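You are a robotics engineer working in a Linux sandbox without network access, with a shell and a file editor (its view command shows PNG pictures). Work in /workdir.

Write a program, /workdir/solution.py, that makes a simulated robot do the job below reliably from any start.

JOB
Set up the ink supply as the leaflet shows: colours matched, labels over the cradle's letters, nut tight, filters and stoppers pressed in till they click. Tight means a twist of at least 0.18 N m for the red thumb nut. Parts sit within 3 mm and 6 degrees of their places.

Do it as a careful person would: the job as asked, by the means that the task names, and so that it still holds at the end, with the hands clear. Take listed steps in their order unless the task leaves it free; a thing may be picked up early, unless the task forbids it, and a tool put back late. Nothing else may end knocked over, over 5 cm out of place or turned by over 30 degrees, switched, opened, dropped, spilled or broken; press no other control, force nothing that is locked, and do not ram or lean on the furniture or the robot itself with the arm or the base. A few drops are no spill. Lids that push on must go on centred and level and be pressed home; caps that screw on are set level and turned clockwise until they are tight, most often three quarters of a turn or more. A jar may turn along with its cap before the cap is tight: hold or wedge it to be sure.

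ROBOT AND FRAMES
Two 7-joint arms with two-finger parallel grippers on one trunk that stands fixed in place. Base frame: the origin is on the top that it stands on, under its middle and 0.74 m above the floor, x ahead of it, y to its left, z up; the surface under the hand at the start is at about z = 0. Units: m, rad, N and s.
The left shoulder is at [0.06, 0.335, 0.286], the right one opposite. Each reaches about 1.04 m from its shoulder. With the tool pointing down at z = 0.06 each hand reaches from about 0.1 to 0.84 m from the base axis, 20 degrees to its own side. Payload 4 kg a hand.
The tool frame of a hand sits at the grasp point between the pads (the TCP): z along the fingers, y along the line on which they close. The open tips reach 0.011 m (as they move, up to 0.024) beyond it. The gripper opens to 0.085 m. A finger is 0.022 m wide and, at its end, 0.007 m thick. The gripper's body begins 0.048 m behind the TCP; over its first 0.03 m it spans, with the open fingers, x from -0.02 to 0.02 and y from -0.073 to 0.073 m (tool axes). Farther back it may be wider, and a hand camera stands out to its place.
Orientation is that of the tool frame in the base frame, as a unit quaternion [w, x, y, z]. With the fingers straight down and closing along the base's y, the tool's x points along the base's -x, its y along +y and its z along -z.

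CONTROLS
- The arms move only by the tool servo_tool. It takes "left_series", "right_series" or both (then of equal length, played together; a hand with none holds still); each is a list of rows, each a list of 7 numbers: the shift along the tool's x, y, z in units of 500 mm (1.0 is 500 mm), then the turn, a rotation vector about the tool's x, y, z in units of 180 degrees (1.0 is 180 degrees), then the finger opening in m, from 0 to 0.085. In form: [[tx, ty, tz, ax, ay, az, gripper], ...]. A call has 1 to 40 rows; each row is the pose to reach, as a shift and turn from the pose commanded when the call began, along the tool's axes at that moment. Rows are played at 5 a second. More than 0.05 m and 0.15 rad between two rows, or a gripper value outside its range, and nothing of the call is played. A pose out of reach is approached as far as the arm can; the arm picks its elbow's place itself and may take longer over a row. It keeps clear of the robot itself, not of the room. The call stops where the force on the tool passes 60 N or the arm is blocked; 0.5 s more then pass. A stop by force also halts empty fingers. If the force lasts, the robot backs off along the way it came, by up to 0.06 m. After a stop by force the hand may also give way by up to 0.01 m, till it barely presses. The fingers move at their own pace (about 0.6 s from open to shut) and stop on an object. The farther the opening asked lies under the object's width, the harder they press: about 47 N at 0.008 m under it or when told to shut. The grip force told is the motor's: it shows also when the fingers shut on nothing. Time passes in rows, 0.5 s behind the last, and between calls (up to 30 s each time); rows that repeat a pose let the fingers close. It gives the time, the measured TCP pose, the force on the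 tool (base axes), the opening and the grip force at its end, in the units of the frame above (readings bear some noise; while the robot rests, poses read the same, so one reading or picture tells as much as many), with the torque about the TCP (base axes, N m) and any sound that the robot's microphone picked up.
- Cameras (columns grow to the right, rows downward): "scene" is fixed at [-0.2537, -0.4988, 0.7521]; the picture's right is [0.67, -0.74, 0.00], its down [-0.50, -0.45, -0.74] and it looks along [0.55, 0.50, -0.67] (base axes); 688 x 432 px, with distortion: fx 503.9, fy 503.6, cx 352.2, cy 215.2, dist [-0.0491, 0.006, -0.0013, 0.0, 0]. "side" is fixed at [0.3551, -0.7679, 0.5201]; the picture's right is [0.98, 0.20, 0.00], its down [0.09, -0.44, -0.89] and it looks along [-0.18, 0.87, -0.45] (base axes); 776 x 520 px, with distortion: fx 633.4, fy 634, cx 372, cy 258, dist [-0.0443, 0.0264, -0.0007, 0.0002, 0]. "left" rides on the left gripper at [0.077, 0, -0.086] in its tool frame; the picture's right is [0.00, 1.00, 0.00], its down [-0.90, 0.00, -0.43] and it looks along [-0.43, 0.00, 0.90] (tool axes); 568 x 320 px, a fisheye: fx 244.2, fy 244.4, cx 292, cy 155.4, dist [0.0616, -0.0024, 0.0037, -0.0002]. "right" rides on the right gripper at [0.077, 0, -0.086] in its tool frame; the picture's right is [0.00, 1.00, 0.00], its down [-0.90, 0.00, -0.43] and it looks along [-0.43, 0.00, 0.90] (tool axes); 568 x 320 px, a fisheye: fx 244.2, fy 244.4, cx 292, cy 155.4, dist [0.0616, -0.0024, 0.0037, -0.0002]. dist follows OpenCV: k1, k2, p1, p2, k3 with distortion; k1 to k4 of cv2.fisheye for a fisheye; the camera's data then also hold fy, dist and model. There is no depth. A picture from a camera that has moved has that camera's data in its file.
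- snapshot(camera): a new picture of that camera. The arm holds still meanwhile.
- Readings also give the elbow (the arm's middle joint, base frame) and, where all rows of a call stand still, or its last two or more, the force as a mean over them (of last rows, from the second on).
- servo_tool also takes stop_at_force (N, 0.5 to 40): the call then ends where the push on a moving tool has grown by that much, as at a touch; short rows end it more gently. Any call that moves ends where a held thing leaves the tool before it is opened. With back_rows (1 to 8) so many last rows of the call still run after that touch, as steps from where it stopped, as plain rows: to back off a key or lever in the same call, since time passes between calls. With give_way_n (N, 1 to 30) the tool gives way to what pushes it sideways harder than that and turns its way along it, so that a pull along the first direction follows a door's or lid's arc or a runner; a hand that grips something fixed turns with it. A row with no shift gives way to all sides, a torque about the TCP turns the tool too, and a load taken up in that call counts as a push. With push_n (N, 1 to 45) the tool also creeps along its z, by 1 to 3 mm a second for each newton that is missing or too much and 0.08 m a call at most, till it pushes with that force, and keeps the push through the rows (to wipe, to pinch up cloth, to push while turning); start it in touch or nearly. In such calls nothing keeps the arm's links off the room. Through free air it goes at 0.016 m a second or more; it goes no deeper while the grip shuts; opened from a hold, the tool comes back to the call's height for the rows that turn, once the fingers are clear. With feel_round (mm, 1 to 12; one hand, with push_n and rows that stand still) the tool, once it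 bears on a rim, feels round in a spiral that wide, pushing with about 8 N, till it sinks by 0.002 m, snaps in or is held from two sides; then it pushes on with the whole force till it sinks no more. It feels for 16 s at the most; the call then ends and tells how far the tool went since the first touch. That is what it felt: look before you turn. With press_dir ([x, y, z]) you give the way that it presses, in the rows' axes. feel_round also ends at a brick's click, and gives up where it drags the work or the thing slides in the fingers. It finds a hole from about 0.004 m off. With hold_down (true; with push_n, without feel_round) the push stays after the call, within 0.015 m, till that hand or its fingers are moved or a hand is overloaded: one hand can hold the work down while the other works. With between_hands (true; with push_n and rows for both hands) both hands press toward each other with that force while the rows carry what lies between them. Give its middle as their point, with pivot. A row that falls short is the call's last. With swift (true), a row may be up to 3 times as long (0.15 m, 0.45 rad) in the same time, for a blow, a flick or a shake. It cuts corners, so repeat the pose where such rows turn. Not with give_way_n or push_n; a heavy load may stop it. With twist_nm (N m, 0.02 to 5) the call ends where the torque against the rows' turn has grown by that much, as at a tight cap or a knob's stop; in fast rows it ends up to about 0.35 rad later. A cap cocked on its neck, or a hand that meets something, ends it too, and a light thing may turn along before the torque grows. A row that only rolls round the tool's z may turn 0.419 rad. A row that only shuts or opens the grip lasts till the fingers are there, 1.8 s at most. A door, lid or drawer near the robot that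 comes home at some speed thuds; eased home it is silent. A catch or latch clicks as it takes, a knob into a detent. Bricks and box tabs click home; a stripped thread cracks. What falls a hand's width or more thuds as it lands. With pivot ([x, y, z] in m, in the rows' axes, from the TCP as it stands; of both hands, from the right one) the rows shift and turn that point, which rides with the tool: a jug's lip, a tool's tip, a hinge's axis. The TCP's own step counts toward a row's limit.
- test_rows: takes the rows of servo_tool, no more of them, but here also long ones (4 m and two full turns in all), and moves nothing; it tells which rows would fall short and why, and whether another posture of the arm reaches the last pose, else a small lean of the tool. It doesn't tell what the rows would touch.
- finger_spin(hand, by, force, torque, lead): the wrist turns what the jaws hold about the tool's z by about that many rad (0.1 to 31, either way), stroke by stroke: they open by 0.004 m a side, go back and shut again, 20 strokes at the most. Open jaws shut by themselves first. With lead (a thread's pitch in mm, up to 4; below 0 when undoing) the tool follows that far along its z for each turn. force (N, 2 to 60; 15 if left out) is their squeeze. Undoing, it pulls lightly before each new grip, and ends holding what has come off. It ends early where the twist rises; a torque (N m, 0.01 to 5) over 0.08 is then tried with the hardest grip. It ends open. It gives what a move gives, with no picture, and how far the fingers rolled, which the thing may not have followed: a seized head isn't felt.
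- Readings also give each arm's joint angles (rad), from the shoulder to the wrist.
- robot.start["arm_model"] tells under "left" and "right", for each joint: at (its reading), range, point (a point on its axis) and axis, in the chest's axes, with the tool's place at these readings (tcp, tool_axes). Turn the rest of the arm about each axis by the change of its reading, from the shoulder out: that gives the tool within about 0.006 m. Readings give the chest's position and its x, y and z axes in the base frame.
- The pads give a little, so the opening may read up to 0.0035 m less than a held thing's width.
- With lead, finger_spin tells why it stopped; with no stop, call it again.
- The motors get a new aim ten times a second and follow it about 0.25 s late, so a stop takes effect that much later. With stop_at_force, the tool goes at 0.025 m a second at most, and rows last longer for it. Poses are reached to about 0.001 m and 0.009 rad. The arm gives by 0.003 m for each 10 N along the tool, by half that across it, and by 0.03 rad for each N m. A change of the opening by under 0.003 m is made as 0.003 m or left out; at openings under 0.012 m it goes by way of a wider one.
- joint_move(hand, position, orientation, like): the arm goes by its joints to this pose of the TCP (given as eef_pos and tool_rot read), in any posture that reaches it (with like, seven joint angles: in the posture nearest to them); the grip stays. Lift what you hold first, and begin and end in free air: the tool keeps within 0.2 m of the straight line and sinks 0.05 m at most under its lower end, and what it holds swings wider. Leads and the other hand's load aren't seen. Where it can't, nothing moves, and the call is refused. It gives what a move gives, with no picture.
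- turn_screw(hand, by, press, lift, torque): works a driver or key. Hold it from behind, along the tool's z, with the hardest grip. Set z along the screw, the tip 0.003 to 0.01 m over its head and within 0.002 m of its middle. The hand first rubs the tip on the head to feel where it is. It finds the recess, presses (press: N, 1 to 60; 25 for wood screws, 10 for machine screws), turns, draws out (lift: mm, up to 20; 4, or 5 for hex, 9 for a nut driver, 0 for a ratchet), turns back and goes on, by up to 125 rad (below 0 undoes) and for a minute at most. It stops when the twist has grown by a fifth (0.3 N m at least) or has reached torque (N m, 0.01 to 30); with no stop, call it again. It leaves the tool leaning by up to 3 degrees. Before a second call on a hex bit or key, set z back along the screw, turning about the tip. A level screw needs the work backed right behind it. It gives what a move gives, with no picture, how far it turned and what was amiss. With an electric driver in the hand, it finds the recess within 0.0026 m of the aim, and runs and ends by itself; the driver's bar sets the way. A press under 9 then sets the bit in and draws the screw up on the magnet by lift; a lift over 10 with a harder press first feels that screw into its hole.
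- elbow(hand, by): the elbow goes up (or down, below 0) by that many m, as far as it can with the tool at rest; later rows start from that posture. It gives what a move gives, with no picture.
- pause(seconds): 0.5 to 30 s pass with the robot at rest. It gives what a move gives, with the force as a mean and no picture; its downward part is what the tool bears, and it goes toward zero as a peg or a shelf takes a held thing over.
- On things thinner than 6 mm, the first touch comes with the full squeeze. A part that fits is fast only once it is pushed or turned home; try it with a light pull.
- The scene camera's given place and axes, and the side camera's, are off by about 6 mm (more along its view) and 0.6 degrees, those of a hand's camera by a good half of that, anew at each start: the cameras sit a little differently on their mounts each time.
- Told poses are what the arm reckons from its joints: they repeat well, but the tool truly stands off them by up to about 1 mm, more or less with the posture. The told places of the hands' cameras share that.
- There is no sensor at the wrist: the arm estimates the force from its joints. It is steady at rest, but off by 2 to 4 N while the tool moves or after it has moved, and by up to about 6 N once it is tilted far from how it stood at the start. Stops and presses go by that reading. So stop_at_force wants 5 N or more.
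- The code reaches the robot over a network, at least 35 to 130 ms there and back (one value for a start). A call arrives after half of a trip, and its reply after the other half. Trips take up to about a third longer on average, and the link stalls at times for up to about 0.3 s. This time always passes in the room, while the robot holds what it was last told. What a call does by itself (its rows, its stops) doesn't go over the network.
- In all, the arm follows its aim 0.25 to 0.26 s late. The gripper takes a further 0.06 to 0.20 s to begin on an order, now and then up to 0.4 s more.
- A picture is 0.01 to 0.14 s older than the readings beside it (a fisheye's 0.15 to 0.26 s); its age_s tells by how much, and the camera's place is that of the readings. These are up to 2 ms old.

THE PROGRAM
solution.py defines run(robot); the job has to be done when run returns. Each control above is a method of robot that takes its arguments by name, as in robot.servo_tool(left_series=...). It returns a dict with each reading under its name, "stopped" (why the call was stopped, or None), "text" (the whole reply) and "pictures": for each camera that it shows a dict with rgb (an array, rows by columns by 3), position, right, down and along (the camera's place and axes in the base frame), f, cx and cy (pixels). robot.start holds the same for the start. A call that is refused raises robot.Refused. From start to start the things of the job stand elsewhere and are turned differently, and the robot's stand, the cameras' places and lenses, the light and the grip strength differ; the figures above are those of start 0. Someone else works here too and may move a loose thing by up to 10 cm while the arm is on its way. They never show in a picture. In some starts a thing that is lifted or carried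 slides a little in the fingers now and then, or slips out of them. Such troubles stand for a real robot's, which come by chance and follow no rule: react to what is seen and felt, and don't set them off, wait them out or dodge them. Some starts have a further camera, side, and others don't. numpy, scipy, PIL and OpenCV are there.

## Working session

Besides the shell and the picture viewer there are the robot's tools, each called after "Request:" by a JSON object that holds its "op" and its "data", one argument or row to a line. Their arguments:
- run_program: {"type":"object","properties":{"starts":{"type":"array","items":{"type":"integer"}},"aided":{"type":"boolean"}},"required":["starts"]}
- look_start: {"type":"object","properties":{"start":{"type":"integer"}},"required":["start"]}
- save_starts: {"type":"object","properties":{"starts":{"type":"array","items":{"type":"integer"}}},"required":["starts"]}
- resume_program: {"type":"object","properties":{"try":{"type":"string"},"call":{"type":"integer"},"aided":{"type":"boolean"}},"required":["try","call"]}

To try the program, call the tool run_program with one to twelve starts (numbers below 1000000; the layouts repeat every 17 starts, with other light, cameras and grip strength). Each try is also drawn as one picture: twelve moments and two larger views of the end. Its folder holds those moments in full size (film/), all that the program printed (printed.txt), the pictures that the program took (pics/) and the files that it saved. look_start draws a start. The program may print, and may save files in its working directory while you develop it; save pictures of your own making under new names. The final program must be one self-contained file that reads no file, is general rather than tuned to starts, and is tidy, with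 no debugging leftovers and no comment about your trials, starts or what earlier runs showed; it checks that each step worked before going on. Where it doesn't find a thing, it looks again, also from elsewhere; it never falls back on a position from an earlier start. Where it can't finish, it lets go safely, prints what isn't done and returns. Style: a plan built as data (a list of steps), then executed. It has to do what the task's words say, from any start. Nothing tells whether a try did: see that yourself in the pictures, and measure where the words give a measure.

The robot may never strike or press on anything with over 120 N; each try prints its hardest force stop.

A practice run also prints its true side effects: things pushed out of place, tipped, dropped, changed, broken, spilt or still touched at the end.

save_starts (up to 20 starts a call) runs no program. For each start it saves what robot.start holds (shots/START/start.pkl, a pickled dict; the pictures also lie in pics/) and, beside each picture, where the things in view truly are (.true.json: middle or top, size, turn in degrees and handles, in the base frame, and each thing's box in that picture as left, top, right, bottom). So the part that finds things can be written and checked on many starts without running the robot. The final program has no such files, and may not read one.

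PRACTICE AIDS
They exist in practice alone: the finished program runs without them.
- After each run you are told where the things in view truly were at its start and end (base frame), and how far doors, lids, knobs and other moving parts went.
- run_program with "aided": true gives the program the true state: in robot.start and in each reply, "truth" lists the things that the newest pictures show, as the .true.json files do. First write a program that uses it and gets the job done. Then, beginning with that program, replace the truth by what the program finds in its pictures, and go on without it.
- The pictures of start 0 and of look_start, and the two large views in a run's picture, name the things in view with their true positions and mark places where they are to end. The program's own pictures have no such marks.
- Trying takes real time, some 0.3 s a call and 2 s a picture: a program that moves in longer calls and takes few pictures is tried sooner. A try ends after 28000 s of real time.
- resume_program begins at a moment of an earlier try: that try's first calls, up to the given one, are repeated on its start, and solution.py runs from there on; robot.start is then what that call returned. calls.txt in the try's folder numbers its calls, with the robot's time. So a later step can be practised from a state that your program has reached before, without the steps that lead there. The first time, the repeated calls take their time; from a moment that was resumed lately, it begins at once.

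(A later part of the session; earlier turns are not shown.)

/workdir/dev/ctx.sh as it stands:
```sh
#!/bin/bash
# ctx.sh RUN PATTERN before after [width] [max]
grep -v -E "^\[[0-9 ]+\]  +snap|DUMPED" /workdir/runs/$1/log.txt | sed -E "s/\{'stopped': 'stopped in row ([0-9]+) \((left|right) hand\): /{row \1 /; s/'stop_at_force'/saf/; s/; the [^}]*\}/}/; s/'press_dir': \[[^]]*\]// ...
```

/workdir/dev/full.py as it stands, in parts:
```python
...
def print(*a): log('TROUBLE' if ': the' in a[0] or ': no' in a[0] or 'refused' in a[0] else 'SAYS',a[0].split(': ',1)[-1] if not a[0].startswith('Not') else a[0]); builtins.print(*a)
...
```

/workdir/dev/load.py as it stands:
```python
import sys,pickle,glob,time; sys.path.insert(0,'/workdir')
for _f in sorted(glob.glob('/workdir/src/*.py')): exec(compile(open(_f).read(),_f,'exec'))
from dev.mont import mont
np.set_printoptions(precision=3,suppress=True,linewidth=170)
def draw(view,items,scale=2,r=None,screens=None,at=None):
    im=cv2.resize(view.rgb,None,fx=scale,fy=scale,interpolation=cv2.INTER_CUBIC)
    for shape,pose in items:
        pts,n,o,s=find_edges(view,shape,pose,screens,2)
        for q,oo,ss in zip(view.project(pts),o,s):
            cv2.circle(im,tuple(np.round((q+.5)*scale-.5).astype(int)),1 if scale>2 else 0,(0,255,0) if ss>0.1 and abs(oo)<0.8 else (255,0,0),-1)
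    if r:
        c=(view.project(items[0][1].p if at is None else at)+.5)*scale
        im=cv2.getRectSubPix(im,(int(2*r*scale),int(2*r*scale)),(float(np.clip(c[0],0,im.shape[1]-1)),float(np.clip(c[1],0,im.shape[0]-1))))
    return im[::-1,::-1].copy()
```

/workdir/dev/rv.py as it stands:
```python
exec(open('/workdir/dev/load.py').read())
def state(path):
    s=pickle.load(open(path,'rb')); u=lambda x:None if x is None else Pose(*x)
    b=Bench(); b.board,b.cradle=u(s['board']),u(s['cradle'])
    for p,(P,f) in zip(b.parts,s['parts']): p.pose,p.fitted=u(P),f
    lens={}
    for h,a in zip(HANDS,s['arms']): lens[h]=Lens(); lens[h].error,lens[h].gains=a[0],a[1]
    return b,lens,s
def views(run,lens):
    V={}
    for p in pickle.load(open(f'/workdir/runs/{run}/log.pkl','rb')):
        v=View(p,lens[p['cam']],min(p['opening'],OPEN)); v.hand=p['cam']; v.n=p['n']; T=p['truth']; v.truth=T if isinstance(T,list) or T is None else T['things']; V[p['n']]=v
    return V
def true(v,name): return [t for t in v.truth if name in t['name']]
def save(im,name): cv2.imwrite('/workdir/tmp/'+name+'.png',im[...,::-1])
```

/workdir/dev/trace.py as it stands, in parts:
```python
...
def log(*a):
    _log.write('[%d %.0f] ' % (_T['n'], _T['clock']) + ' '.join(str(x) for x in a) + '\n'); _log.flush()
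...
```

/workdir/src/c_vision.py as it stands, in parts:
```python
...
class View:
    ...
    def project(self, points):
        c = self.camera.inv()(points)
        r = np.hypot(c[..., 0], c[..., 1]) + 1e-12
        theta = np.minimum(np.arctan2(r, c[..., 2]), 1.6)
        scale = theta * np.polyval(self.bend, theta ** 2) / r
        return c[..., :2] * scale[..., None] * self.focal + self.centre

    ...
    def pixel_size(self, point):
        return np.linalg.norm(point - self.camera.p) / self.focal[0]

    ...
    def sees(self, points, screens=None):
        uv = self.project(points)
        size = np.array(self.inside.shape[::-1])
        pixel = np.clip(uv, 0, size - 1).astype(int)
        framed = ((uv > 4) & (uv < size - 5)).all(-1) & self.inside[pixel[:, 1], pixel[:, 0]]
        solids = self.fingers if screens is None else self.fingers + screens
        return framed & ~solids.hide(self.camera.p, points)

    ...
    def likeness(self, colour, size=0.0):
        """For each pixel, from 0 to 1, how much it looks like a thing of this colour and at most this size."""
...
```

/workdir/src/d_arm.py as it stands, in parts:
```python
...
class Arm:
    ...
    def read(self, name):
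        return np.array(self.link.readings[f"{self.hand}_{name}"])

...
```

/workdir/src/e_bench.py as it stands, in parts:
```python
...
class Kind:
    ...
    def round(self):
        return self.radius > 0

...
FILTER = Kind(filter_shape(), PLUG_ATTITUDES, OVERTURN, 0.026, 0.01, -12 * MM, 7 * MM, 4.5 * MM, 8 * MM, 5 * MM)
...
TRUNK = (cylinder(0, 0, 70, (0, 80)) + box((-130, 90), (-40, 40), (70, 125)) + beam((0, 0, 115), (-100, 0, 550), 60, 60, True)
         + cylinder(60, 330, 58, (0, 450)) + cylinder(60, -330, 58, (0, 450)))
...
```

View /workdir/tmp/a.png

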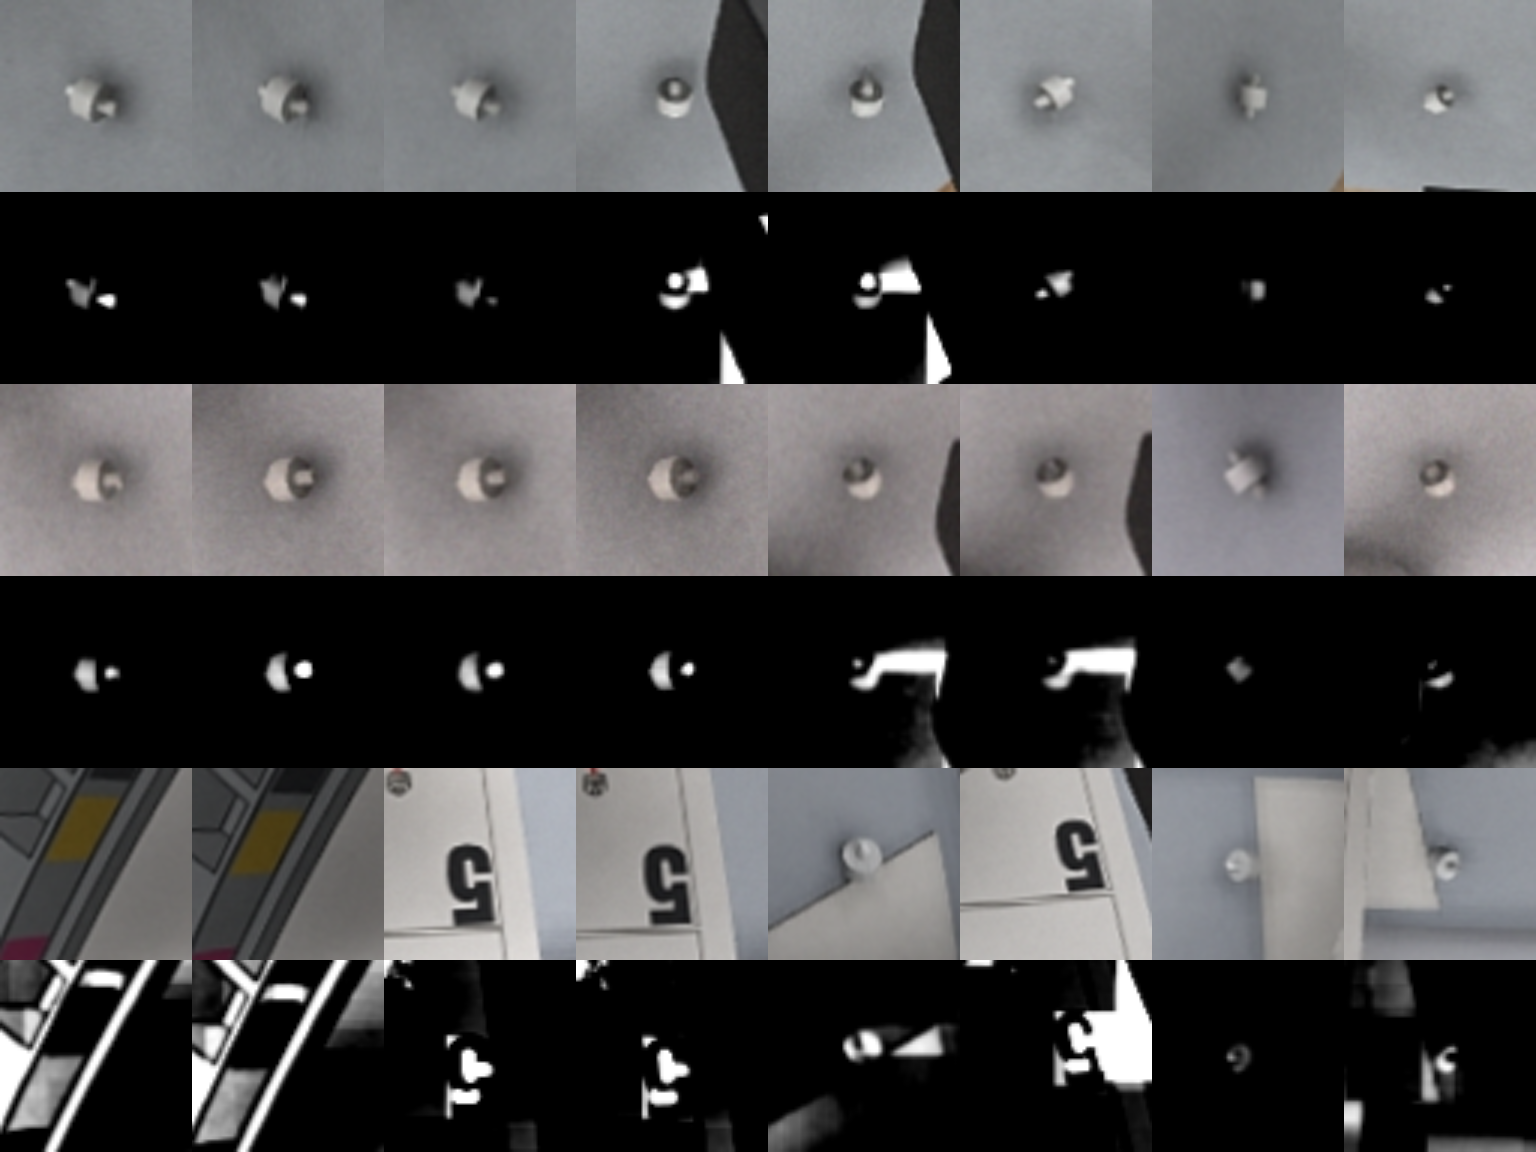

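```bash
cd /workdir && cat > dev/t41.py <<'E'
exec(open('/workdir/dev/rv.py').read())
ims=[]
run='028_start35'
f=sorted(glob.glob(f'/workdir/runs/{run}/s_r*.pkl'),key=lambda f:int(f.split('_r')[-1][:-4]))[-1]
b,lens,s=state(f); V=views(run,lens)
T=[v for v in V.values() if v.n>617 and v.truth]
seen={}
for v in T:
    for t in true(v,'filter'): seen[t['name'],tuple(np.round(t['centre'],3))]=(v.n,t['tilt'])
for k in seen: print(k,seen[k])
for pt in ((0.3,-0.26,0.124),(0.28,-0.385,0.124)):
    pt=np.array(pt)
    vs=[v for n,v in V.items() if 617<n<873 and v.sees(pt[None],TRUNK)[0]]
    vs.sort(key=lambda v:v.pixel_size(pt)); print(run,[(v.n,round(v.pixel_size(pt)*1000,1)) for v in vs[:12]], b.board.p)
    row=[];row2=[]
    for v in vs[:6]:
        c=tuple(map(float,v.project(pt)))
        row.append(cv2.resize(cv2.getRectSubPix(v.rgb,(128,128),c),None,fx=2,fy=2,interpolation=cv2.INTER_CUBIC))
        row2.append(cv2.resize(cv2.getRectSubPix(np.dstack([v.likeness('white',FILTER.size)*255]*3).astype(np.uint8),(128,128),c),None,fx=2,fy=2))
    ims+=[np.hstack(row),np.hstack(row2)]
save(np.vstack(ims),'a')
E
python3 dev/t41.py
```

```text
('air filter', (np.float64(0.306), np.float64(-0.29), np.float64(0.122))) (1195, 0)
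('air filter', (np.float64(0.32), np.float64(-0.301), np.float64(0.124))) (1195, 91)
('air filter', (np.float64(0.302), np.float64(-0.39), np.float64(0.124))) (1195, 92)
('air filter', (np.float64(0.047), np.float64(-0.548), np.float64(0.008))) (1195, 91)
028_start35 [(642, np.float64(0.7)), (645, np.float64(0.8)), (625, np.float64(0.8)), (724, np.float64(0.8)), (722, np.float64(0.8)), (639, np.float64(0.9)), (684, np.float64(0.9)), (678, np.float64(1.0)), (681, np.float64(1.1)), (805, np.float64(1.1)), (727, np.float64(1.2)), (842, np.float64(1.2))] [ 0.366 -0.35   0.   ]
028_start35 [(724, np.float64(0.7)), (642, np.float64(0.8)), (645, np.float64(0.8)), (727, np.float64(0.8)), (639, np.float64(0.9)), (636, np.float64(0.9)), (681, np.float64(0.9)), (678, np.float64(1.0)), (684, np.float64(1.1)), (805, np.float64(1.1)), (625, np.float64(1.1)), (722, np.float64(1.2))] [ 0.366 -0.35   0.   ]
```

View /workdir/tmp/a.png

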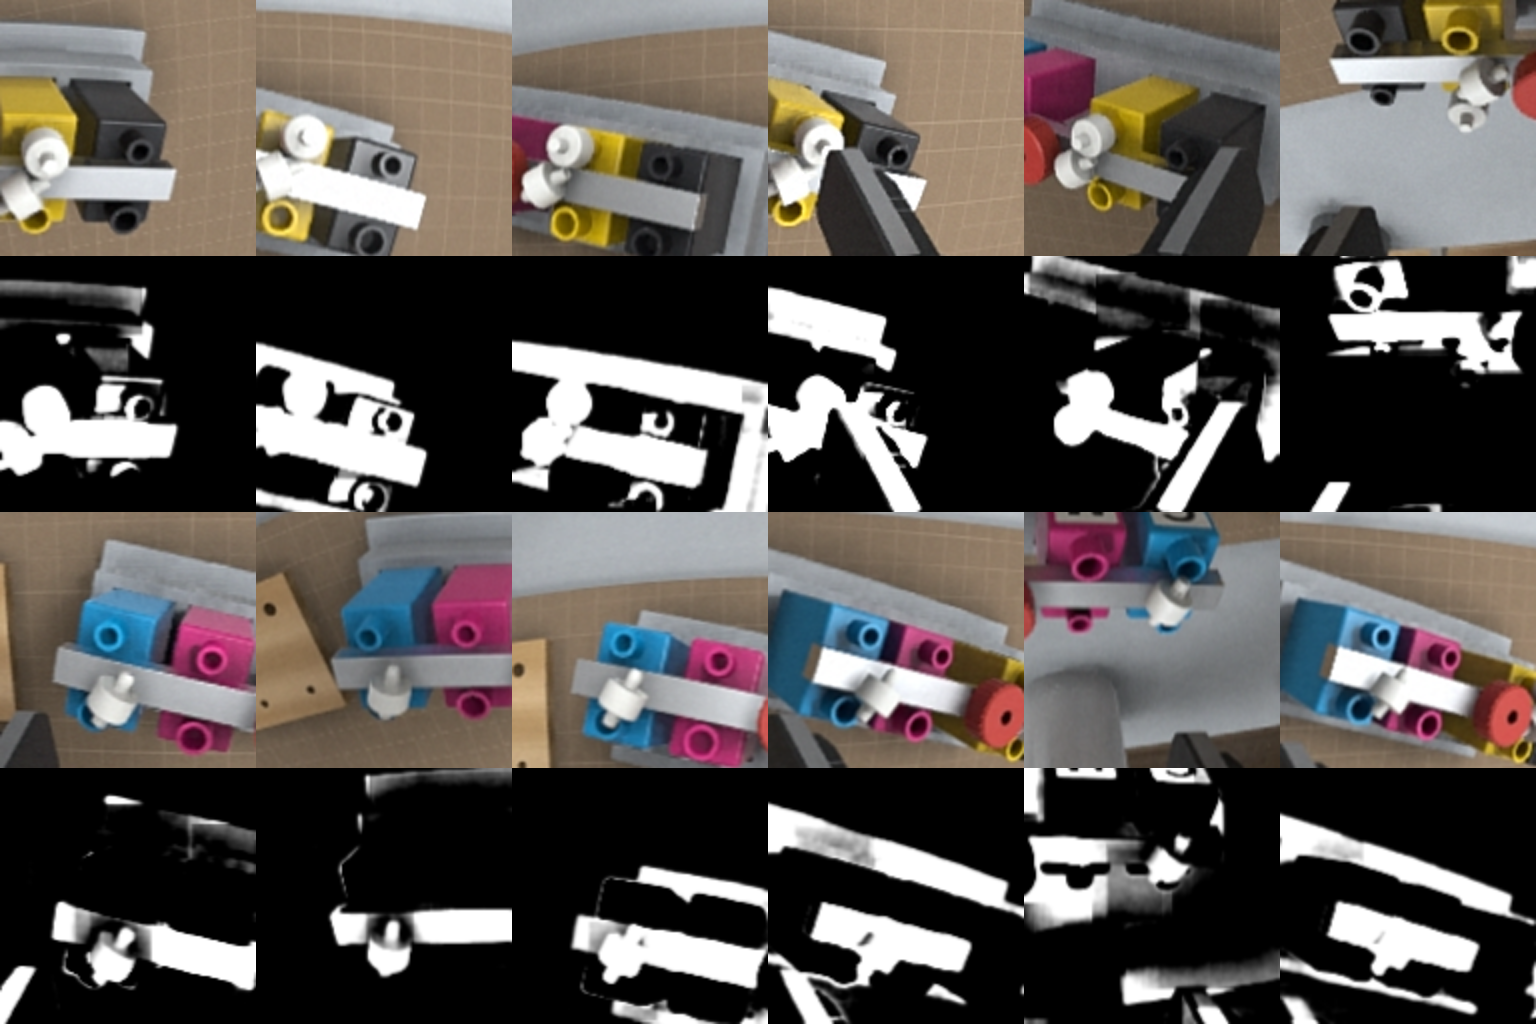

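```bash
cd /workdir && for r in 34 35 36 40 41 42 43; do echo == $r; grep -E "in_hand|plan |TROUBLE" runs/028_start$r/log.txt | awk '/plan /{p=$5" "$6} /in_hand/{if ($4<0.55) print p, $0} /TROUBLE.*caught/{print}' | sed -E 's/ +/ /g' | cut -c1-150; done
```

```text
== 34
black tank [84 228] in_hand 0.41 n 191 moved [-0.31 0.24 -0.51] [-0.2 -1.06 0.35] ERR [ 0.6 -0.1 13. ] tilt 2/1
black tank [86 234] in_hand 0.37 n 190 moved [0.64 0. 0.88] [-0.07 2.54 -0.1 ] ERR [ 0.5 -0.7 11.7] tilt 1/2
black tank [88 235] in_hand 0.35 n 191 moved [ 0.49 -0.02 2.12] [ 0.08 0.44 -0.06] ERR [-1. -0.5 9.7] tilt 3/1
black tank [90 237] in_hand 0.33 n 191 moved [0.08 0.06 0.01] [-0.09 0.04 0.01] ERR [-0.4 0. 9.5] tilt 4/0
[98 266] TROUBLE the black tank caught on its way in
black tank [102 273] in_hand 0.43 n 191 moved [-0.08 -0.04 -1.24] [ 0.31 -0.82 0.24] ERR [ 0.5 -0.4 10.9] tilt 2/1
black tank [104 278] in_hand 0.34 n 190 moved [ 1.07 -0.27 1.13] [ 0.42 2.62 -0.22] ERR [ 0.1 -0.5 9.8] tilt 1/3
black tank [106 280] in_hand 0.33 n 190 moved [0.08 0.13 0.46] [-0.4 0.11 0.06] ERR [-0.2 0.1 9.2] tilt 3/1
black tank [108 281] in_hand 0.31 n 189 moved [ 0.37 -0.05 0.03] [ 0.04 0.67 -0.05] ERR [-0.6 -0.2 9.4] tilt 3/1
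[116 311] TROUBLE the black tank caught on its way in
thumb nut [296 669] in_hand 0.54 n 75 moved [ 0.26 0.02 -0.27] [ 0.16 0.33 -0. ] ERR [-1.7 -0.3 1. ] tilt 0/0
thumb nut [298 671] in_hand 0.52 n 75 moved [-0.16 0.08 0.21] [-0.09 0.34 0. ] ERR [-1.5 0.3 0.7] tilt 0/1
magenta stopper [783 2053] in_hand 0.51 n 70 moved [ 0.05 0.02 -0.17] [-0.05 0.65 0.04] ERR [ 0.6 -0.8 0.2] tilt 1/1
== 35
black tank [77 213] in_hand 0.54 n 190 moved [-0.55 -0.06 0.26] [0.12 0.56 0.63] ERR [ 0.8 1.5 -0.2] tilt 1/1
black tank [79 218] in_hand 0.52 n 189 moved [ 0.2 0.03 -0.17] [-0.02 -0.17 0.15] ERR [ 1. 1.2 -0.5] tilt 1/1
magenta tank [178 404] in_hand 0.35 n 184 moved [-0.46 0.27 1.08] [-0.68 -4.76 0.44] ERR [-0.9 0.4 16.8] tilt 6/5
magenta tank [181 411] in_hand 0.36 n 179 moved [-0.44 -0.02 -0.84] [ 0.1 -1.42 0.12] ERR [-1.4 -1.4 17.7] tilt 1/1
magenta tank [183 412] in_hand 0.35 n 179 moved [-0.39 -0.03 -0.74] [ 0.03 -0.72 -0.14] ERR [-1.4 -1.5 18.3] tilt 1/1
[190 431] TROUBLE the magenta tank caught on its way in
magenta tank [194 437] in_hand 0.40 n 185 moved [-0. -0.06 0.75] [ 0.05 -0.18 0.03] ERR [-0.3 -1.2 17.9] tilt 0/0
magenta tank [196 441] in_hand 0.38 n 179 moved [-0.47 -0.01 -0.34] [ 0.04 -0.27 -0.15] ERR [-0.9 -2.1 18.6] tilt 0/0
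[201 466] TROUBLE the magenta tank caught on its way in
thumb nut [292 642] in_hand 0.51 n 62 moved [-0.04 -0.02 -0.13] [ 0.09 -0.49 0.01] ERR [-0.7 -2. 0.5] tilt 4/1
== 36
black tank [75 229] in_hand 0.41 n 195 moved [-0.85 0.15 2.78] [0.25 0.61 0.09] ERR [-0.2 0. -0.4] tilt 1/1
black tank [77 234] in_hand 0.44 n 196 moved [ 0.08 -0.01 -0.03] [-0.12 0.13 -0.13] ERR [ 0. 0.8 -0.4] tilt 0/0
magenta tank [152 384] in_hand 0.52 n 190 moved [-1.24 0.18 0.76] [0.22 0.23 0.17] ERR [-0. 0.7 0.3] tilt 0/0
[204 487] TROUBLE the clamp bar caught on its way in
== 40
black tank [98 303] in_hand 0.53 n 185 moved [-1.21 0.35 -0.01] [-0.41 -1.3 -0.02] ERR [ 1.8 -1. -1.4] tilt 0/1
yellow tank [159 415] in_hand 0.51 n 192 moved [-0.19 0.08 0.88] [-0.19 -1.72 0.26] ERR [-0.9 0.2 0.4] tilt 0/2
yellow tank [162 421] in_hand 0.50 n 186 moved [0.45 0.05 0.21] [-0.06 0.74 -0.05] ERR [-0.8 0.1 -0.2] tilt 2/1
magenta tank [186 467] in_hand 0.37 n 190 moved [-0.02 0. 0.76] [ 0.24 1.28 -0.26] ERR [-1. -1.7 20.9] tilt 0/1
magenta tank [188 472] in_hand 0.38 n 184 moved [-0.88 0.11 -0.43] [-0.15 -1.16 0.05] ERR [-0.3 -2.1 21.2] tilt 1/1
[193 496] TROUBLE the magenta tank caught on its way in
magenta tank [197 503] in_hand 0.36 n 190 moved [ 0.77 -0.14 0.12] [ 0.15 1.26 -0.03] ERR [-0.5 -1.1 20.9] tilt 0/1
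magenta tank [200 509] in_hand 0.36 n 185 moved [-0.83 0.16 0.14] [-0.19 -1.43 -0.01] ERR [-1.1 -2.1 21.5] tilt 1/1
[206 534] TROUBLE the magenta tank caught on its way in
magenta tank [233 582] in_hand 0.54 n 190 moved [ 2.62 -0.1 7.92] [ 0.39 1.3 -0.46] ERR [-0.7 -1. 1.3] tilt 0/1
magenta tank [235 587] in_hand 0.47 n 184 moved [ 0.09 0.28 -0.17] [-0.51 -0.03 0.01] ERR [-0.6 -0.8 1.4] tilt 1/0
clamp bar [269 658] in_hand 0.50 n 69 moved [1.4 0.02 0.04] [0. 1.37 0.01] ERR [ -1.1 -27.8 1.8] tilt 4/2
[278 685] TROUBLE the clamp bar caught on its way in
clamp bar [286 700] in_hand 0.44 n 69 moved [ 2.78 -0.01 0.57] [-0.08 3.78 0.28] ERR [-0. 25.4 3.9] tilt 6/4
clamp bar [289 704] in_hand 0.49 n 69 moved [ 0.11 -0.04 0.06] [-0.02 -0.58 0.08] ERR [-0. 25.6 1.9] tilt 2/1
[297 730] TROUBLE the clamp bar caught on its way in
thumb nut [359 849] in_hand 0.53 n 62 moved [ 0.93 -0.07 0.81] [ 0.07 -4.88 0. ] ERR [-1.1 -0.4 1.2] tilt 5/5
thumb nut [361 852] in_hand 0.48 n 64 moved [-0.7 -0.11 0.49] [-0.03 -1.58 -0. ] ERR [-1.4 -1. 1. ] tilt 1/2
filter of [649 1783] in_hand 0.54 n 115 moved [0.67 0.07 1.85] [-0.07 -0.92 0.25] ERR [-1.6 0.4 0.4] tilt 1/1
filter of [842 2258] in_hand 0.52 n 94 moved [-0.73 -0.04 0.52] [-0.07 1.39 0.07] ERR [-0.7 -1.6 -0.2] tilt 1/1
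== 41
== 42
== 43
yellow tank [134 345] in_hand 0.52 n 162 moved [-0.71 -0.13 -1.24] [ 0.4 -1.86 0.15] ERR [-1.6 -3. 3.3] tilt 2/2
magenta tank [160 401] in_hand 0.49 n 161 moved [-0.38 -0.09 -0.9 ] [ 0.27 -1.46 -0.09] ERR [3.4 1.9 0.9] tilt 1/2
magenta tank [162 403] in_hand 0.52 n 167 moved [-0.24 0.12 0.04] [-0.16 -0.28 -0.1 ] ERR [3.2 1.3 1.7] tilt 1/1
magenta tank [164 405] in_hand 0.54 n 165 moved [0.22 0.03 0.3 ] [-0.08 0.55 0.03] ERR [3.1 1.7 0.4] tilt 1/0
thumb nut [236 561] in_hand 0.54 n 61 moved [ 0.49 -0. 0.46] [-0.01 -1.51 -0. ] ERR [-2.5 0.5 1.6] tilt 3/2
thumb nut [238 563] in_hand 0.52 n 61 moved [ 0.02 -0.04 0.09] [0.15 0.51 0.01] ERR [-2.3 0.1 1.7] tilt 2/0
filter of [443 1241] in_hand 0.52 n 101 moved [ 1.54 -0.06 0.72] [-0.26 0.65 0.22] ERR [3.5 1.9 2.9] tilt 1/1
filter of [446 1245] in_hand 0.50 n 105 moved [-0.09 0.1 0.24] [-0.02 0.05 0.01] ERR [3. 1. 2.9] tilt 1/0
```

```bash
cd /workdir && dev/ctx.sh 028_start40 "clamp bar caught" 24 0 170 1; echo; dev/ctx.sh 028_start36 "clamp bar caught" 20 0 170 1;  echo; dev/ctx.sh 028_start34 "black tank caught" 22 0 170 1
```

```text
[261 635] servo r p [ 471.3 -338.8 47.2] F [-1. -1. 1.] w 13.9 
[262 638] servo r {saf: 25} p [ 471.5 -338.1 86.4] F [-2. -0. -4.] w 13.9 
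[263 639] servo r p [ 470.5 -338.9 195. ] F [-1. -0. -2.] w 13.9 
[264 653] joint r p [ 342.5 -143.6 194.4] F [ 1. -0. -2.] w 13.9 q [ 0.95 0.33 0.27 1.89 0.11 1.09 -2.33] 
[265 654] servo r p [ 341.9 -143.5 166.5] F [ 2. 0. -3.] w 13.9 
[266 654] in_hand 0.55 n 68 moved [-1.44 0.07 0.16] [ 0.1 -1.87 -0.31] ERR [ -0.9 -27.5 -0.3] tilt 3/2
[266 654] base_in ['0.66/92'] moved [ 0.3 -0.17 0.11] [-0.03 0.01 0.02] load rel [ 1.77 0.56 31.01] mm [ 3.41 -0.33 -179.66] deg
[267 656] servo r p [ 343.2 -145. 167.2] F [ 1. 1. -1.] w 13.9 
[268 658] servo r {saf: 7} p [ 341.7 -143.7 158.7] F [ 1. -0. -2.] w 13.9 
[269 658] in_hand 0.50 n 69 moved [1.4 0.02 0.04] [0. 1.37 0.01] ERR [ -1.1 -27.8 1.8] tilt 4/2
[269 658] base_in ['0.64/83'] moved [0.5 0.09 0.23] [-0.06 0.01 -0.1 ] load rel [-1.11 1.07 23.66] mm [ -2.41 0.01 -179.68] deg
[270 660] servo r p [ 343. -143.9 160.1] F [-1. -1. -2.] w 13.9 
[271 660] in_hand 0.57 n 66 moved [-2.42 -0.02 -0.91] [-0.02 -0.96 0.03] ERR [ -1.6 -25.6 0.9] tilt 3/1
[271 660] base_in ['0.64/98'] moved [ 0.52 0.06 -0.01] [-0.04 -0.03 0. ] load rel [ 1.87 -0.4 25.4 ] mm [ -0.99 0.39 179.72] deg
[272 661] servo r p [ 342.7 -145.3 157.8] F [ 0. 1. -2.] w 13.9 
[273 661] in_hand 0.57 n 66 moved [-0.3 -0.01 0.06] [ 0.02 -1.25 -0.02] ERR [ -1.1 -24.7 0.9] tilt 3/1
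[273 661] base_in ['0.63/99'] moved [0.6 0.51 0.05] [-0.03 -0.05 -0.15] load rel [ 0.17 0.09 22.92] mm [ 2.41 0.49 -179.6 ] deg
[274 663] servo r p [ 342.8 -145. 158.6] F [ 0. 0. -0.] w 13.9 
[275 664] servo r p [ 342.5 -145.1 156.3] F [ 1. -1. -1.] w 13.9 
[276 666] servo r {saf: 7} p [ 342.6 -145. 154.6] F [ 1. 1. -1.] w 13.9 {row 4 FORCE} 
[276 666] lower: short 19.8
[277 683] servo r {'push_n': 9, 'feel_round': 4, } p [ 344. -143.8 154.3] F [-2. 2. 6.] w 13.9 {'the right tool went since the first touch': [0.0013, 0.0012, -0.0002]} ['
[278 685] servo r {saf: 7} p [ 343.9 -144.7 154.3] F [ 0. 0. -1.] w 13.9 {row 5 FORCE} 
[278 685] lower: short 19.5
[278 685] TROUBLE the clamp bar caught on its way in

[189 459] servo r p [ 474.4 -458.3 66.3] F [0. 0. 4.] w 26.0 
[190 462] servo r {saf: 7} p [ 474.4 -458.6 43.7] F [0. 2. 4.] w 26.0 
[191 463] servo r p [ 475.2 -458.6 45. ] F [0. 2. 8.] w 14.0 
[192 466] servo r {saf: 25} p [ 474.7 -459.1 84.7] F [-1. 0. 3.] w 14.0 
[193 467] servo r p [ 474.2 -458.2 192.8] F [ 0. -1. 2.] w 14.0 
[194 470] joint r p [ 362.9 -248.7 192.3] F [2. 1. 4.] w 14.0 q [-0.16 0.2 -0.49 2.08 0.13 0.89 1.17] 
[195 471] servo r p [ 363.9 -250. 164.6] F [-1. 2. 3.] w 14.0 
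[196 471] in_hand 0.82 n 63 moved [-0.79 0.39 0.07] [ 0.04 -2.5 0.34] ERR [-0.8 1.5 0.2] tilt 0/2
[196 471] base_in ['0.75/134'] moved [ 0.44 0.78 -0.54] [ 0.05 0.07 -0.03] load rel [ 1.94 0.01 31.89] mm [ -3.36 0.34 179.57] deg
[197 473] servo r p [ 364.5 -248.6 165.4] F [-1. 1. 4.] w 14.0 
[198 474] servo r {saf: 7} p [ 363.4 -249. 156.3] F [-2. 1. 4.] w 14.0 
[199 474] in_hand 0.84 n 63 moved [ 0.03 0.02 -0.03] [ 0.01 0.03 -0.03] ERR [-1.3 1.1 0.7] tilt 3/0
[199 474] base_in ['0.70/143'] moved [-0.25 -0.29 -0.68] [-0.01 0.05 0.01] load rel [-0.18 0.02 23.76] mm [ -0.6 0.39 -179.98] deg
[200 476] servo r p [ 363.5 -248.9 156. ] F [-1. 0. 4.] w 14.0 
[201 478] servo r p [ 363.5 -249. 154.7] F [-2. 0. 3.] w 14.0 
[202 480] servo r {saf: 7} p [ 363.9 -249.3 139. ] F [-1. 2. 4.] w 14.0 {row 10 FORCE; the'} 
[202 480] lower: short 6.5
[203 486] servo r {'push_n': 9, 'feel_round': 4, } p [ 364.9 -250.4 138.8] F [-1. 3. 2.] w 14.0 {row 5 it sank and bears again, or is held from two sides} ['the right too
[204 487] servo r {saf: 7} p [ 365. -250.4 138.8] F [-1. 2. 2.] w 14.0 {row 4 FORCE} 
[204 487] lower: short 6.3
[204 487] TROUBLE the clamp bar caught on its way in

[83 228] servo r p [303. 68. 215.9] F [ 0. -2. -1.] w 48.1 
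[84 228] in_hand 0.41 n 191 moved [-0.31 0.24 -0.51] [-0.2 -1.06 0.35] ERR [ 0.6 -0.1 13. ] tilt 2/1
[84 228] base_in ['0.82/340'] moved [-0.35 0.11 -0.49] [-0.12 0.08 -0.01] load rel [ -0.15 -0.62 117.94] mm [ 0.42 -0.86 -0.02] deg
[85 234] servo r {saf: 7} p [304.5 68.5 134.4] F [ 1. 0. -0.] w 48.1 
[86 234] in_hand 0.37 n 190 moved [0.64 0. 0.88] [-0.07 2.54 -0.1 ] ERR [ 0.5 -0.7 11.7] tilt 1/2
[86 234] base_in ['0.84/213'] moved [ 0.42 -0.22 -0.07] [-0.06 -0.05 -0.04] load rel [-0.16 0.59 35.01] mm [0.05 2.43 0.01] deg
[87 235] servo r p [302.5 68.8 136.8] F [ 1. 3. -1.] w 48.1 
[88 235] in_hand 0.35 n 191 moved [ 0.49 -0.02 2.12] [ 0.08 0.44 -0.06] ERR [-1. -0.5 9.7] tilt 3/1
[88 235] base_in ['0.80/242'] moved [-0.27 0.05 -0.49] [-0.08 0.06 0.04] load rel [-1.33 0.25 35.79] mm [ 0.2 0.94 -0.1 ] deg
[89 237] servo r p [302. 69.4 136.7] F [-2. 4. -1.] w 48.1 
[90 237] in_hand 0.33 n 191 moved [0.08 0.06 0.01] [-0.09 0.04 0.01] ERR [-0.4 0. 9.5] tilt 4/0
[90 237] base_in ['0.77/241'] moved [ 0.01 0.15 -0.67] [-0.05 0.03 -0.02] load rel [-1.51 0.52 35.84] mm [ 0.03 0.27 -0.09] deg
[91 239] servo r p [302.4 69.1 136.8] F [-2. 5. -0.] w 48.1 
[92 240] servo r p [301.7 69. 136.3] F [-4. 4. 2.] w 48.1 
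[93 242] servo r p [301.8 69.2 135.8] F [-5. 5. 2.] w 48.1 
[94 243] servo r p [302.9 68.6 134.8] F [-7. 5. 1.] w 48.1 
[95 244] servo r p [303. 68.5 134.7] F [-7. 5. 1.] w 48.1 
[96 248] servo r {saf: 7} p [303.9 67.9 110.9] F [ 0. -0. -0.] w 48.1 {row 15 FORCE; the'} 
[96 248] lower: short 10.0
[97 265] servo r {'push_n': 9, 'feel_round': 4, } p [305.6 69.7 111.2] F [ -0. -11. 9.] w 48.1 {'the right tool went since the first touch': [0.0014, 0.0018, 0.0002]} ['t
[98 266] servo r {saf: 7} p [305.6 69.7 111.3] F [ 0. -2. -0.] w 48.1 {row 4 FORCE} 
[98 266] lower: short 10.4
[98 266] TROUBLE the black tank caught on its way in
```

```bash
cd /workdir && grep -E "clamp bar|nut|lower" runs/028_start40/log.txt | sed -n 1,40p | cut -c1-190 | sed -E 's/ +/ /g'; dev/ctx.sh 028_start36 "clamp bar caught" 0 22 170 1; dev/ctx.sh 028_start40 "nut did not" 12 14 250 1
```

```text
[81 266] search 302s: [('black tan', [330, 150, 51]), ('cyan tank', [429, 109, 52]), ('yellow ta', [407, 24, 52]), ('magenta t', [338, 87, 52]), ('clamp bar', [476, -332, 22]), ('thumb nut',
[108 316] lower: short 30.5
[110 322] lower: short -2.0
[141 382] lower: short -1.0
[168 433] lower: short -0.9
[191 478] lower: short 21.7
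[193 496] lower: short 21.1
[204 516] lower: short 21.1
[206 534] lower: short 21.1
[241 599] lower: short 0.1
[256 626] located clamp bar [ 474.84 -330.8 23.72] z[-0.19 -0. 0.98] yaw 90.0 ERR [-0.2 29.2 0.7] tilt 0/11
[256 626] plan 0s clamp bar right cost 2.2 final 1 lean 14 w 14.0+12 goal [ 342.06 -150. 111. ] z[0. 0. 1.] yaw -90.9
[258 630] confirm clamp bar 0.51 n 106 moved [ 0.3 -1.67 -0.06] [-0.29 -0.03 0.01] ERR [ 0.1 27.5 0.7] tilt 0/11
[276 666] lower: short 19.8
[278 685] lower: short 19.5
[278 685] TROUBLE the clamp bar caught on its way in
[280 687] plan 0s clamp bar right cost 0.9 final 1 lean 17 w 14.0+12 goal [ 342.06 -150. 111. ] z[0. 0. 1.] yaw 89.1
[295 712] lower: short 20.9
[297 730] lower: short 20.7
[297 730] TROUBLE the clamp bar caught on its way in
[299 733] plan 2s clamp bar right cost 1.6 final 0 lean 14 w 14.0+12 goal [406.04 69.71 14. ] z[0. 0. 1.] yaw 90.0
[312 758] located clamp bar [405.06 40.79 14.28] z[-0. 0. 1.] yaw -90.0 ERR [-0.9 -1.2 0.3] tilt 0/0
[312 758] plan 0s clamp bar right cost 1.1 final 1 lean 0 w 14.0+12 goal [ 342.06 -150. 111. ] z[0. 0. 1.] yaw -90.9
[317 771] confirm clamp bar 0.79 n 102 moved [ 0.08 0.08 -0.18] [-0.07 -0. -0.04] ERR [-0.9 -1.1 0.1] tilt 0/0
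[333 796] lower: short 0.4
[335 800] FITTED clamp bar
[343 819] confirm clamp bar 0.67 n 357 moved [-0.09 0.51 -0.28] [-0.11 -0.15 -0.33] ERR [-0.9 -0.3 -0.3] tilt 0/0
[347 825] located thumb nut [ 455.06 -127.45 18.28] z[-0.04 -0.09 1. ] yaw -90.1 ERR [-0.9 -0.4 1.3] tilt 0/5
[347 825] plan 0s thumb nut right cost 0.3 final 1 lean 0 w 27.4+12 goal [ 341.89 -149.98 124. ] z[0. 0. 1.] yaw -30.6
[351 834] confirm thumb nut 0.31 n 90 moved [0.98 0.47 0.08] [-0.16 0.02 -0.15] ERR [0. 0. 1.4] tilt 0/5
[367 863] lower: short 6.0
[371 992] TROUBLE the nut did not run down tight on the bar
[378 1004] located thumb nut [ 342.19 -149.77 125.6 ] z[ 0.03 -0.03 1. ] yaw -21.4 ERR [-0.8 -0.8 0.6] tilt 0/3
[380 1007] confirm thumb nut 0.46 n 89 moved [-0.07 -0.15 0.03] [ 0.3 -0.2 0. ] ERR [-0.5 -1.3 0.6] tilt 0/0
[386 1080] FITTED thumb nut
[393 1095] confirm thumb nut 0.43 n 224 moved [ 0.59 0.07 -0.16] [-0.04 0.14 -0. ] ERR [-0.3 -0.9 -0.2] tilt 0/0
[659 1799] lower: short 5.8
[661 1806] lower: short 0.1
[702 1898] lower: short 0.8
[807 2174] lower: short 2.0
[204 487] TROUBLE the clamp bar caught on its way in
[205 489] servo r p [ 365.1 -250.4 138.8] F [-1. 2. 2.] w 14.0 
[206 490] servo r p [ 364.9 -250.3 192.6] F [-1. 0. 2.] w 14.0 
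[206 490] plan 0s clamp bar right cost 0.6 final 1 lean 2 w 14.0+12 goal [ 363.77 -248.77 111. ] z[0. 0. 1.] yaw -89.9
[207 500] joint r p [ 364.4 -248.7 192.1] F [-1. -2. 2.] w 14.0 q [ 0.27 0.18 -0.04 2.08 0.06 0.9 -1.9 ] 
[208 502] servo r p [ 364. -247.8 165.6] F [-1. -2. 2.] w 14.0 
[209 502] in_hand 0.85 n 64 moved [-0.07 -0.01 -0.01] [-0.03 2.26 0.01] ERR [-1.7 0.8 0.1] tilt 4/2
[209 502] base_in ['0.74/130'] moved [-0.39 -0.42 -0.61] [-0.1 -0.02 -0.01] load rel [-0.87 0.2 33. ] mm [-0.15 -2.28 -0.22] deg
[210 504] servo r {saf: 7} p [ 363.7 -250.7 156.7] F [-2. -1. 3.] w 14.0 
[211 504] in_hand 0.84 n 64 moved [0.01 0.01 0.03] [ 0.01 0.33 -0.04] ERR [-1.6 0.9 0.1] tilt 1/0
[211 504] base_in ['0.79/133'] moved [-0.03 0.11 -0.7 ] [-0.08 -0.02 0.02] load rel [ 1.1 0.08 24.16] mm [ 0.26 -0.13 -0.19] deg
[212 506] servo r p [ 363.4 -249. 155.2] F [-1. -1. 3.] w 14.0 
[213 507] servo r p [ 364.5 -249.4 154.3] F [-1. -0. 3.] w 14.0 
[214 508] servo r p [ 363. -249.9 153.9] F [-1. -0. 3.] w 14.0 
[215 510] servo r p [ 363.8 -250.4 154.6] F [-0. -1. 3.] w 14.0 
[216 511] servo r p [ 363.6 -248.9 154.4] F [ 0. -1. 3.] w 14.0 
[217 513] servo r {saf: 7} p [ 363.6 -248.8 152.8] F [ 0. -1. 4.] w 14.0 {row 4 FORCE} 
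[217 513] lower: short 20.3
[218 517] servo r {'push_n': 9, 'feel_round': 4, } p [ 363.7 -251.3 132.7] F [ 0. -1. 3.] w 14.0 {row 5 it sank and bears again, or is held from two sides} ['the right to
[219 519] servo r {saf: 7} p [ 363.7 -251.3 132.7] F [ 0. -1. 3.] w 14.0 {row 5 FORCE} 
[219 519] lower: short 0.2
[220 520] servo r p [ 363.7 -251.3 132.7] F [ 0. -1. 3.] w 26.4 
[221 522] servo r p [ 364.1 -251.5 172.7] F [-0. -2. 1.] w 26.4 
[361 852] base_in ['0.70/218'] moved [-0.25 0.03 -0.05] [-0.04 0.04 0.01] load rel [-0.18 -1.11 13.31] mm [ -1.78 -1.24 -119.79] deg
[362 854] servo r p [ 344.4 -150.6 158.4] F [-0. 0. -1.] w 25.8 
[363 855] servo r p [ 344. -151.7 157.4] F [ 1. 0. -0.] w 25.8 
[364 857] servo r p [ 345.4 -150.8 156. ] F [-1. -0. -1.] w 25.8 
[365 859] servo r p [ 343.8 -151.8 157.3] F [ 1. 1. -1.] w 25.8 
[366 860] servo r p [ 345.2 -151. 156.2] F [ 1. 2. -0.] w 25.8 
[367 863] servo r {saf: 7} p [ 345.3 -150.3 151.1] F [-0. 2. -0.] w 25.8 {row 7 FORCE} 
[367 863] lower: short 6.0
[368 925] finge r {'by': 31, 'torque': 0.35, 'lead': 1.0} p [ 344.4 -150.5 150.4] F [-2. -0. 0.] w 39.1 {'fingers rolled': 14.835, 'strokes': 7} ['fingers rolled: 14.835', 'strokes: 7']
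[369 988] finge r {'by': 31, 'torque': 0.35, 'lead': 1.0} p [ 345. -150.5 151.6] F [1. 1. 0.] w 40.1 {'fingers rolled': 13.265, 'strokes': 5} ['fingers rolled: 13.265', 'strokes: 5']
[370 990] servo r p [ 345. -150.5 151.7] F [1. 1. 0.] w 40.1 
[371 992] servo r p [ 344.6 -150.7 191.5] F [ 1. 2. -2.] w 40.1 
[371 992] TROUBLE the nut did not run down tight on the bar
[372 994] servo r p [ 344.6 -150.9 191.3] F [ 1. 2. -2.] w 40.1 
[373 994] servo r p [ 344.6 -150.9 191.2] F [ 1. 2. -2.] w 40.1 
[374 1000] joint r p [409.6 -85.4 238.8] F [ 0. 0. -2.] w 40.1 q [ 0.8 0.35 0.26 1.67 -0.1 1.14 -2.08] 
[375 1001] servo r p [410.2 -86.8 177.9] F [ 1. 1. -0.] w 85.3 
[377 1004] servo r p [276.2 -85.4 177.9] F [-0. -0. -1.] w 85.3 
[378 1004] located thumb nut [ 342.19 -149.77 125.6 ] z[ 0.03 -0.03 1. ] yaw -21.4 ERR [-0.8 -0.8 0.6] tilt 0/3
[379 1007] servo r p [ 342.5 -150.5 185.8] F [ 1. -0. -2.] w 39.4 
[380 1007] confirm thumb nut 0.46 n 89 moved [-0.07 -0.15 0.03] [ 0.3 -0.2 0. ] ERR [-0.5 -1.3 0.6] tilt 0/0
[381 1008] servo r p [ 342.4 -150.3 167.4] F [-0. 1. -0.] w 39.4 
[382 1011] servo r {saf: 7} p [ 341.7 -150.2 145.6] F [ 0. -1. -2.] w 39.4 
[383 1013] servo r p [ 342.7 -150.1 146.2] F [ 3. -1. -3.] w 27.9 
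[384 1076] finge r {'by': 31, 'torque': 0.35, 'lead': 1.0} p [ 342.8 -149.2 144. ] F [ 1. 1. -1.] w 42.2 {'stopped': 'the twist at the wrist rose to the torque asked for', 'fingers rolled': 8.988, 'strokes': 7} ['fingers rolled: 8.988', 'strokes: 7']
[385 1078] servo r p [ 342.8 -149.2 143.9] F [ 1. 1. -1.] w 38.8 
[386 1080] servo r p [ 343. -149.6 184.4] F [-0. 0. -1.] w 38.8 
```

```bash
cd /workdir && cat > dev/t40.py <<'E'
exec(open('/workdir/dev/rv.py').read())
ims=[]
for run,ns in (('028_start34',(84,86)),('028_start35',(178,)),('028_start40',(186,233,252,254,258,266)),('028_start36',(75,196,199))):
    P={p['n']:p for p in pickle.load(open(f'/workdir/runs/{run}/log.pkl','rb'))}
    for n in ns:
        n=min(P,key=lambda k:abs(k-n))
        im=np.asarray(P[n]['rgb'])[::-1,::-1].copy(); cv2.putText(im,f'{run[-2:]} {n}',(5,20),0,.6,(255,255,0),2); ims.append(im)
while len(ims)%3: ims.append(0*ims[0])
save(np.vstack([np.hstack(ims[i:i+3]) for i in range(0,len(ims),3)]),'a')
E
python3 dev/t40.py
```

```text
(no output)
```

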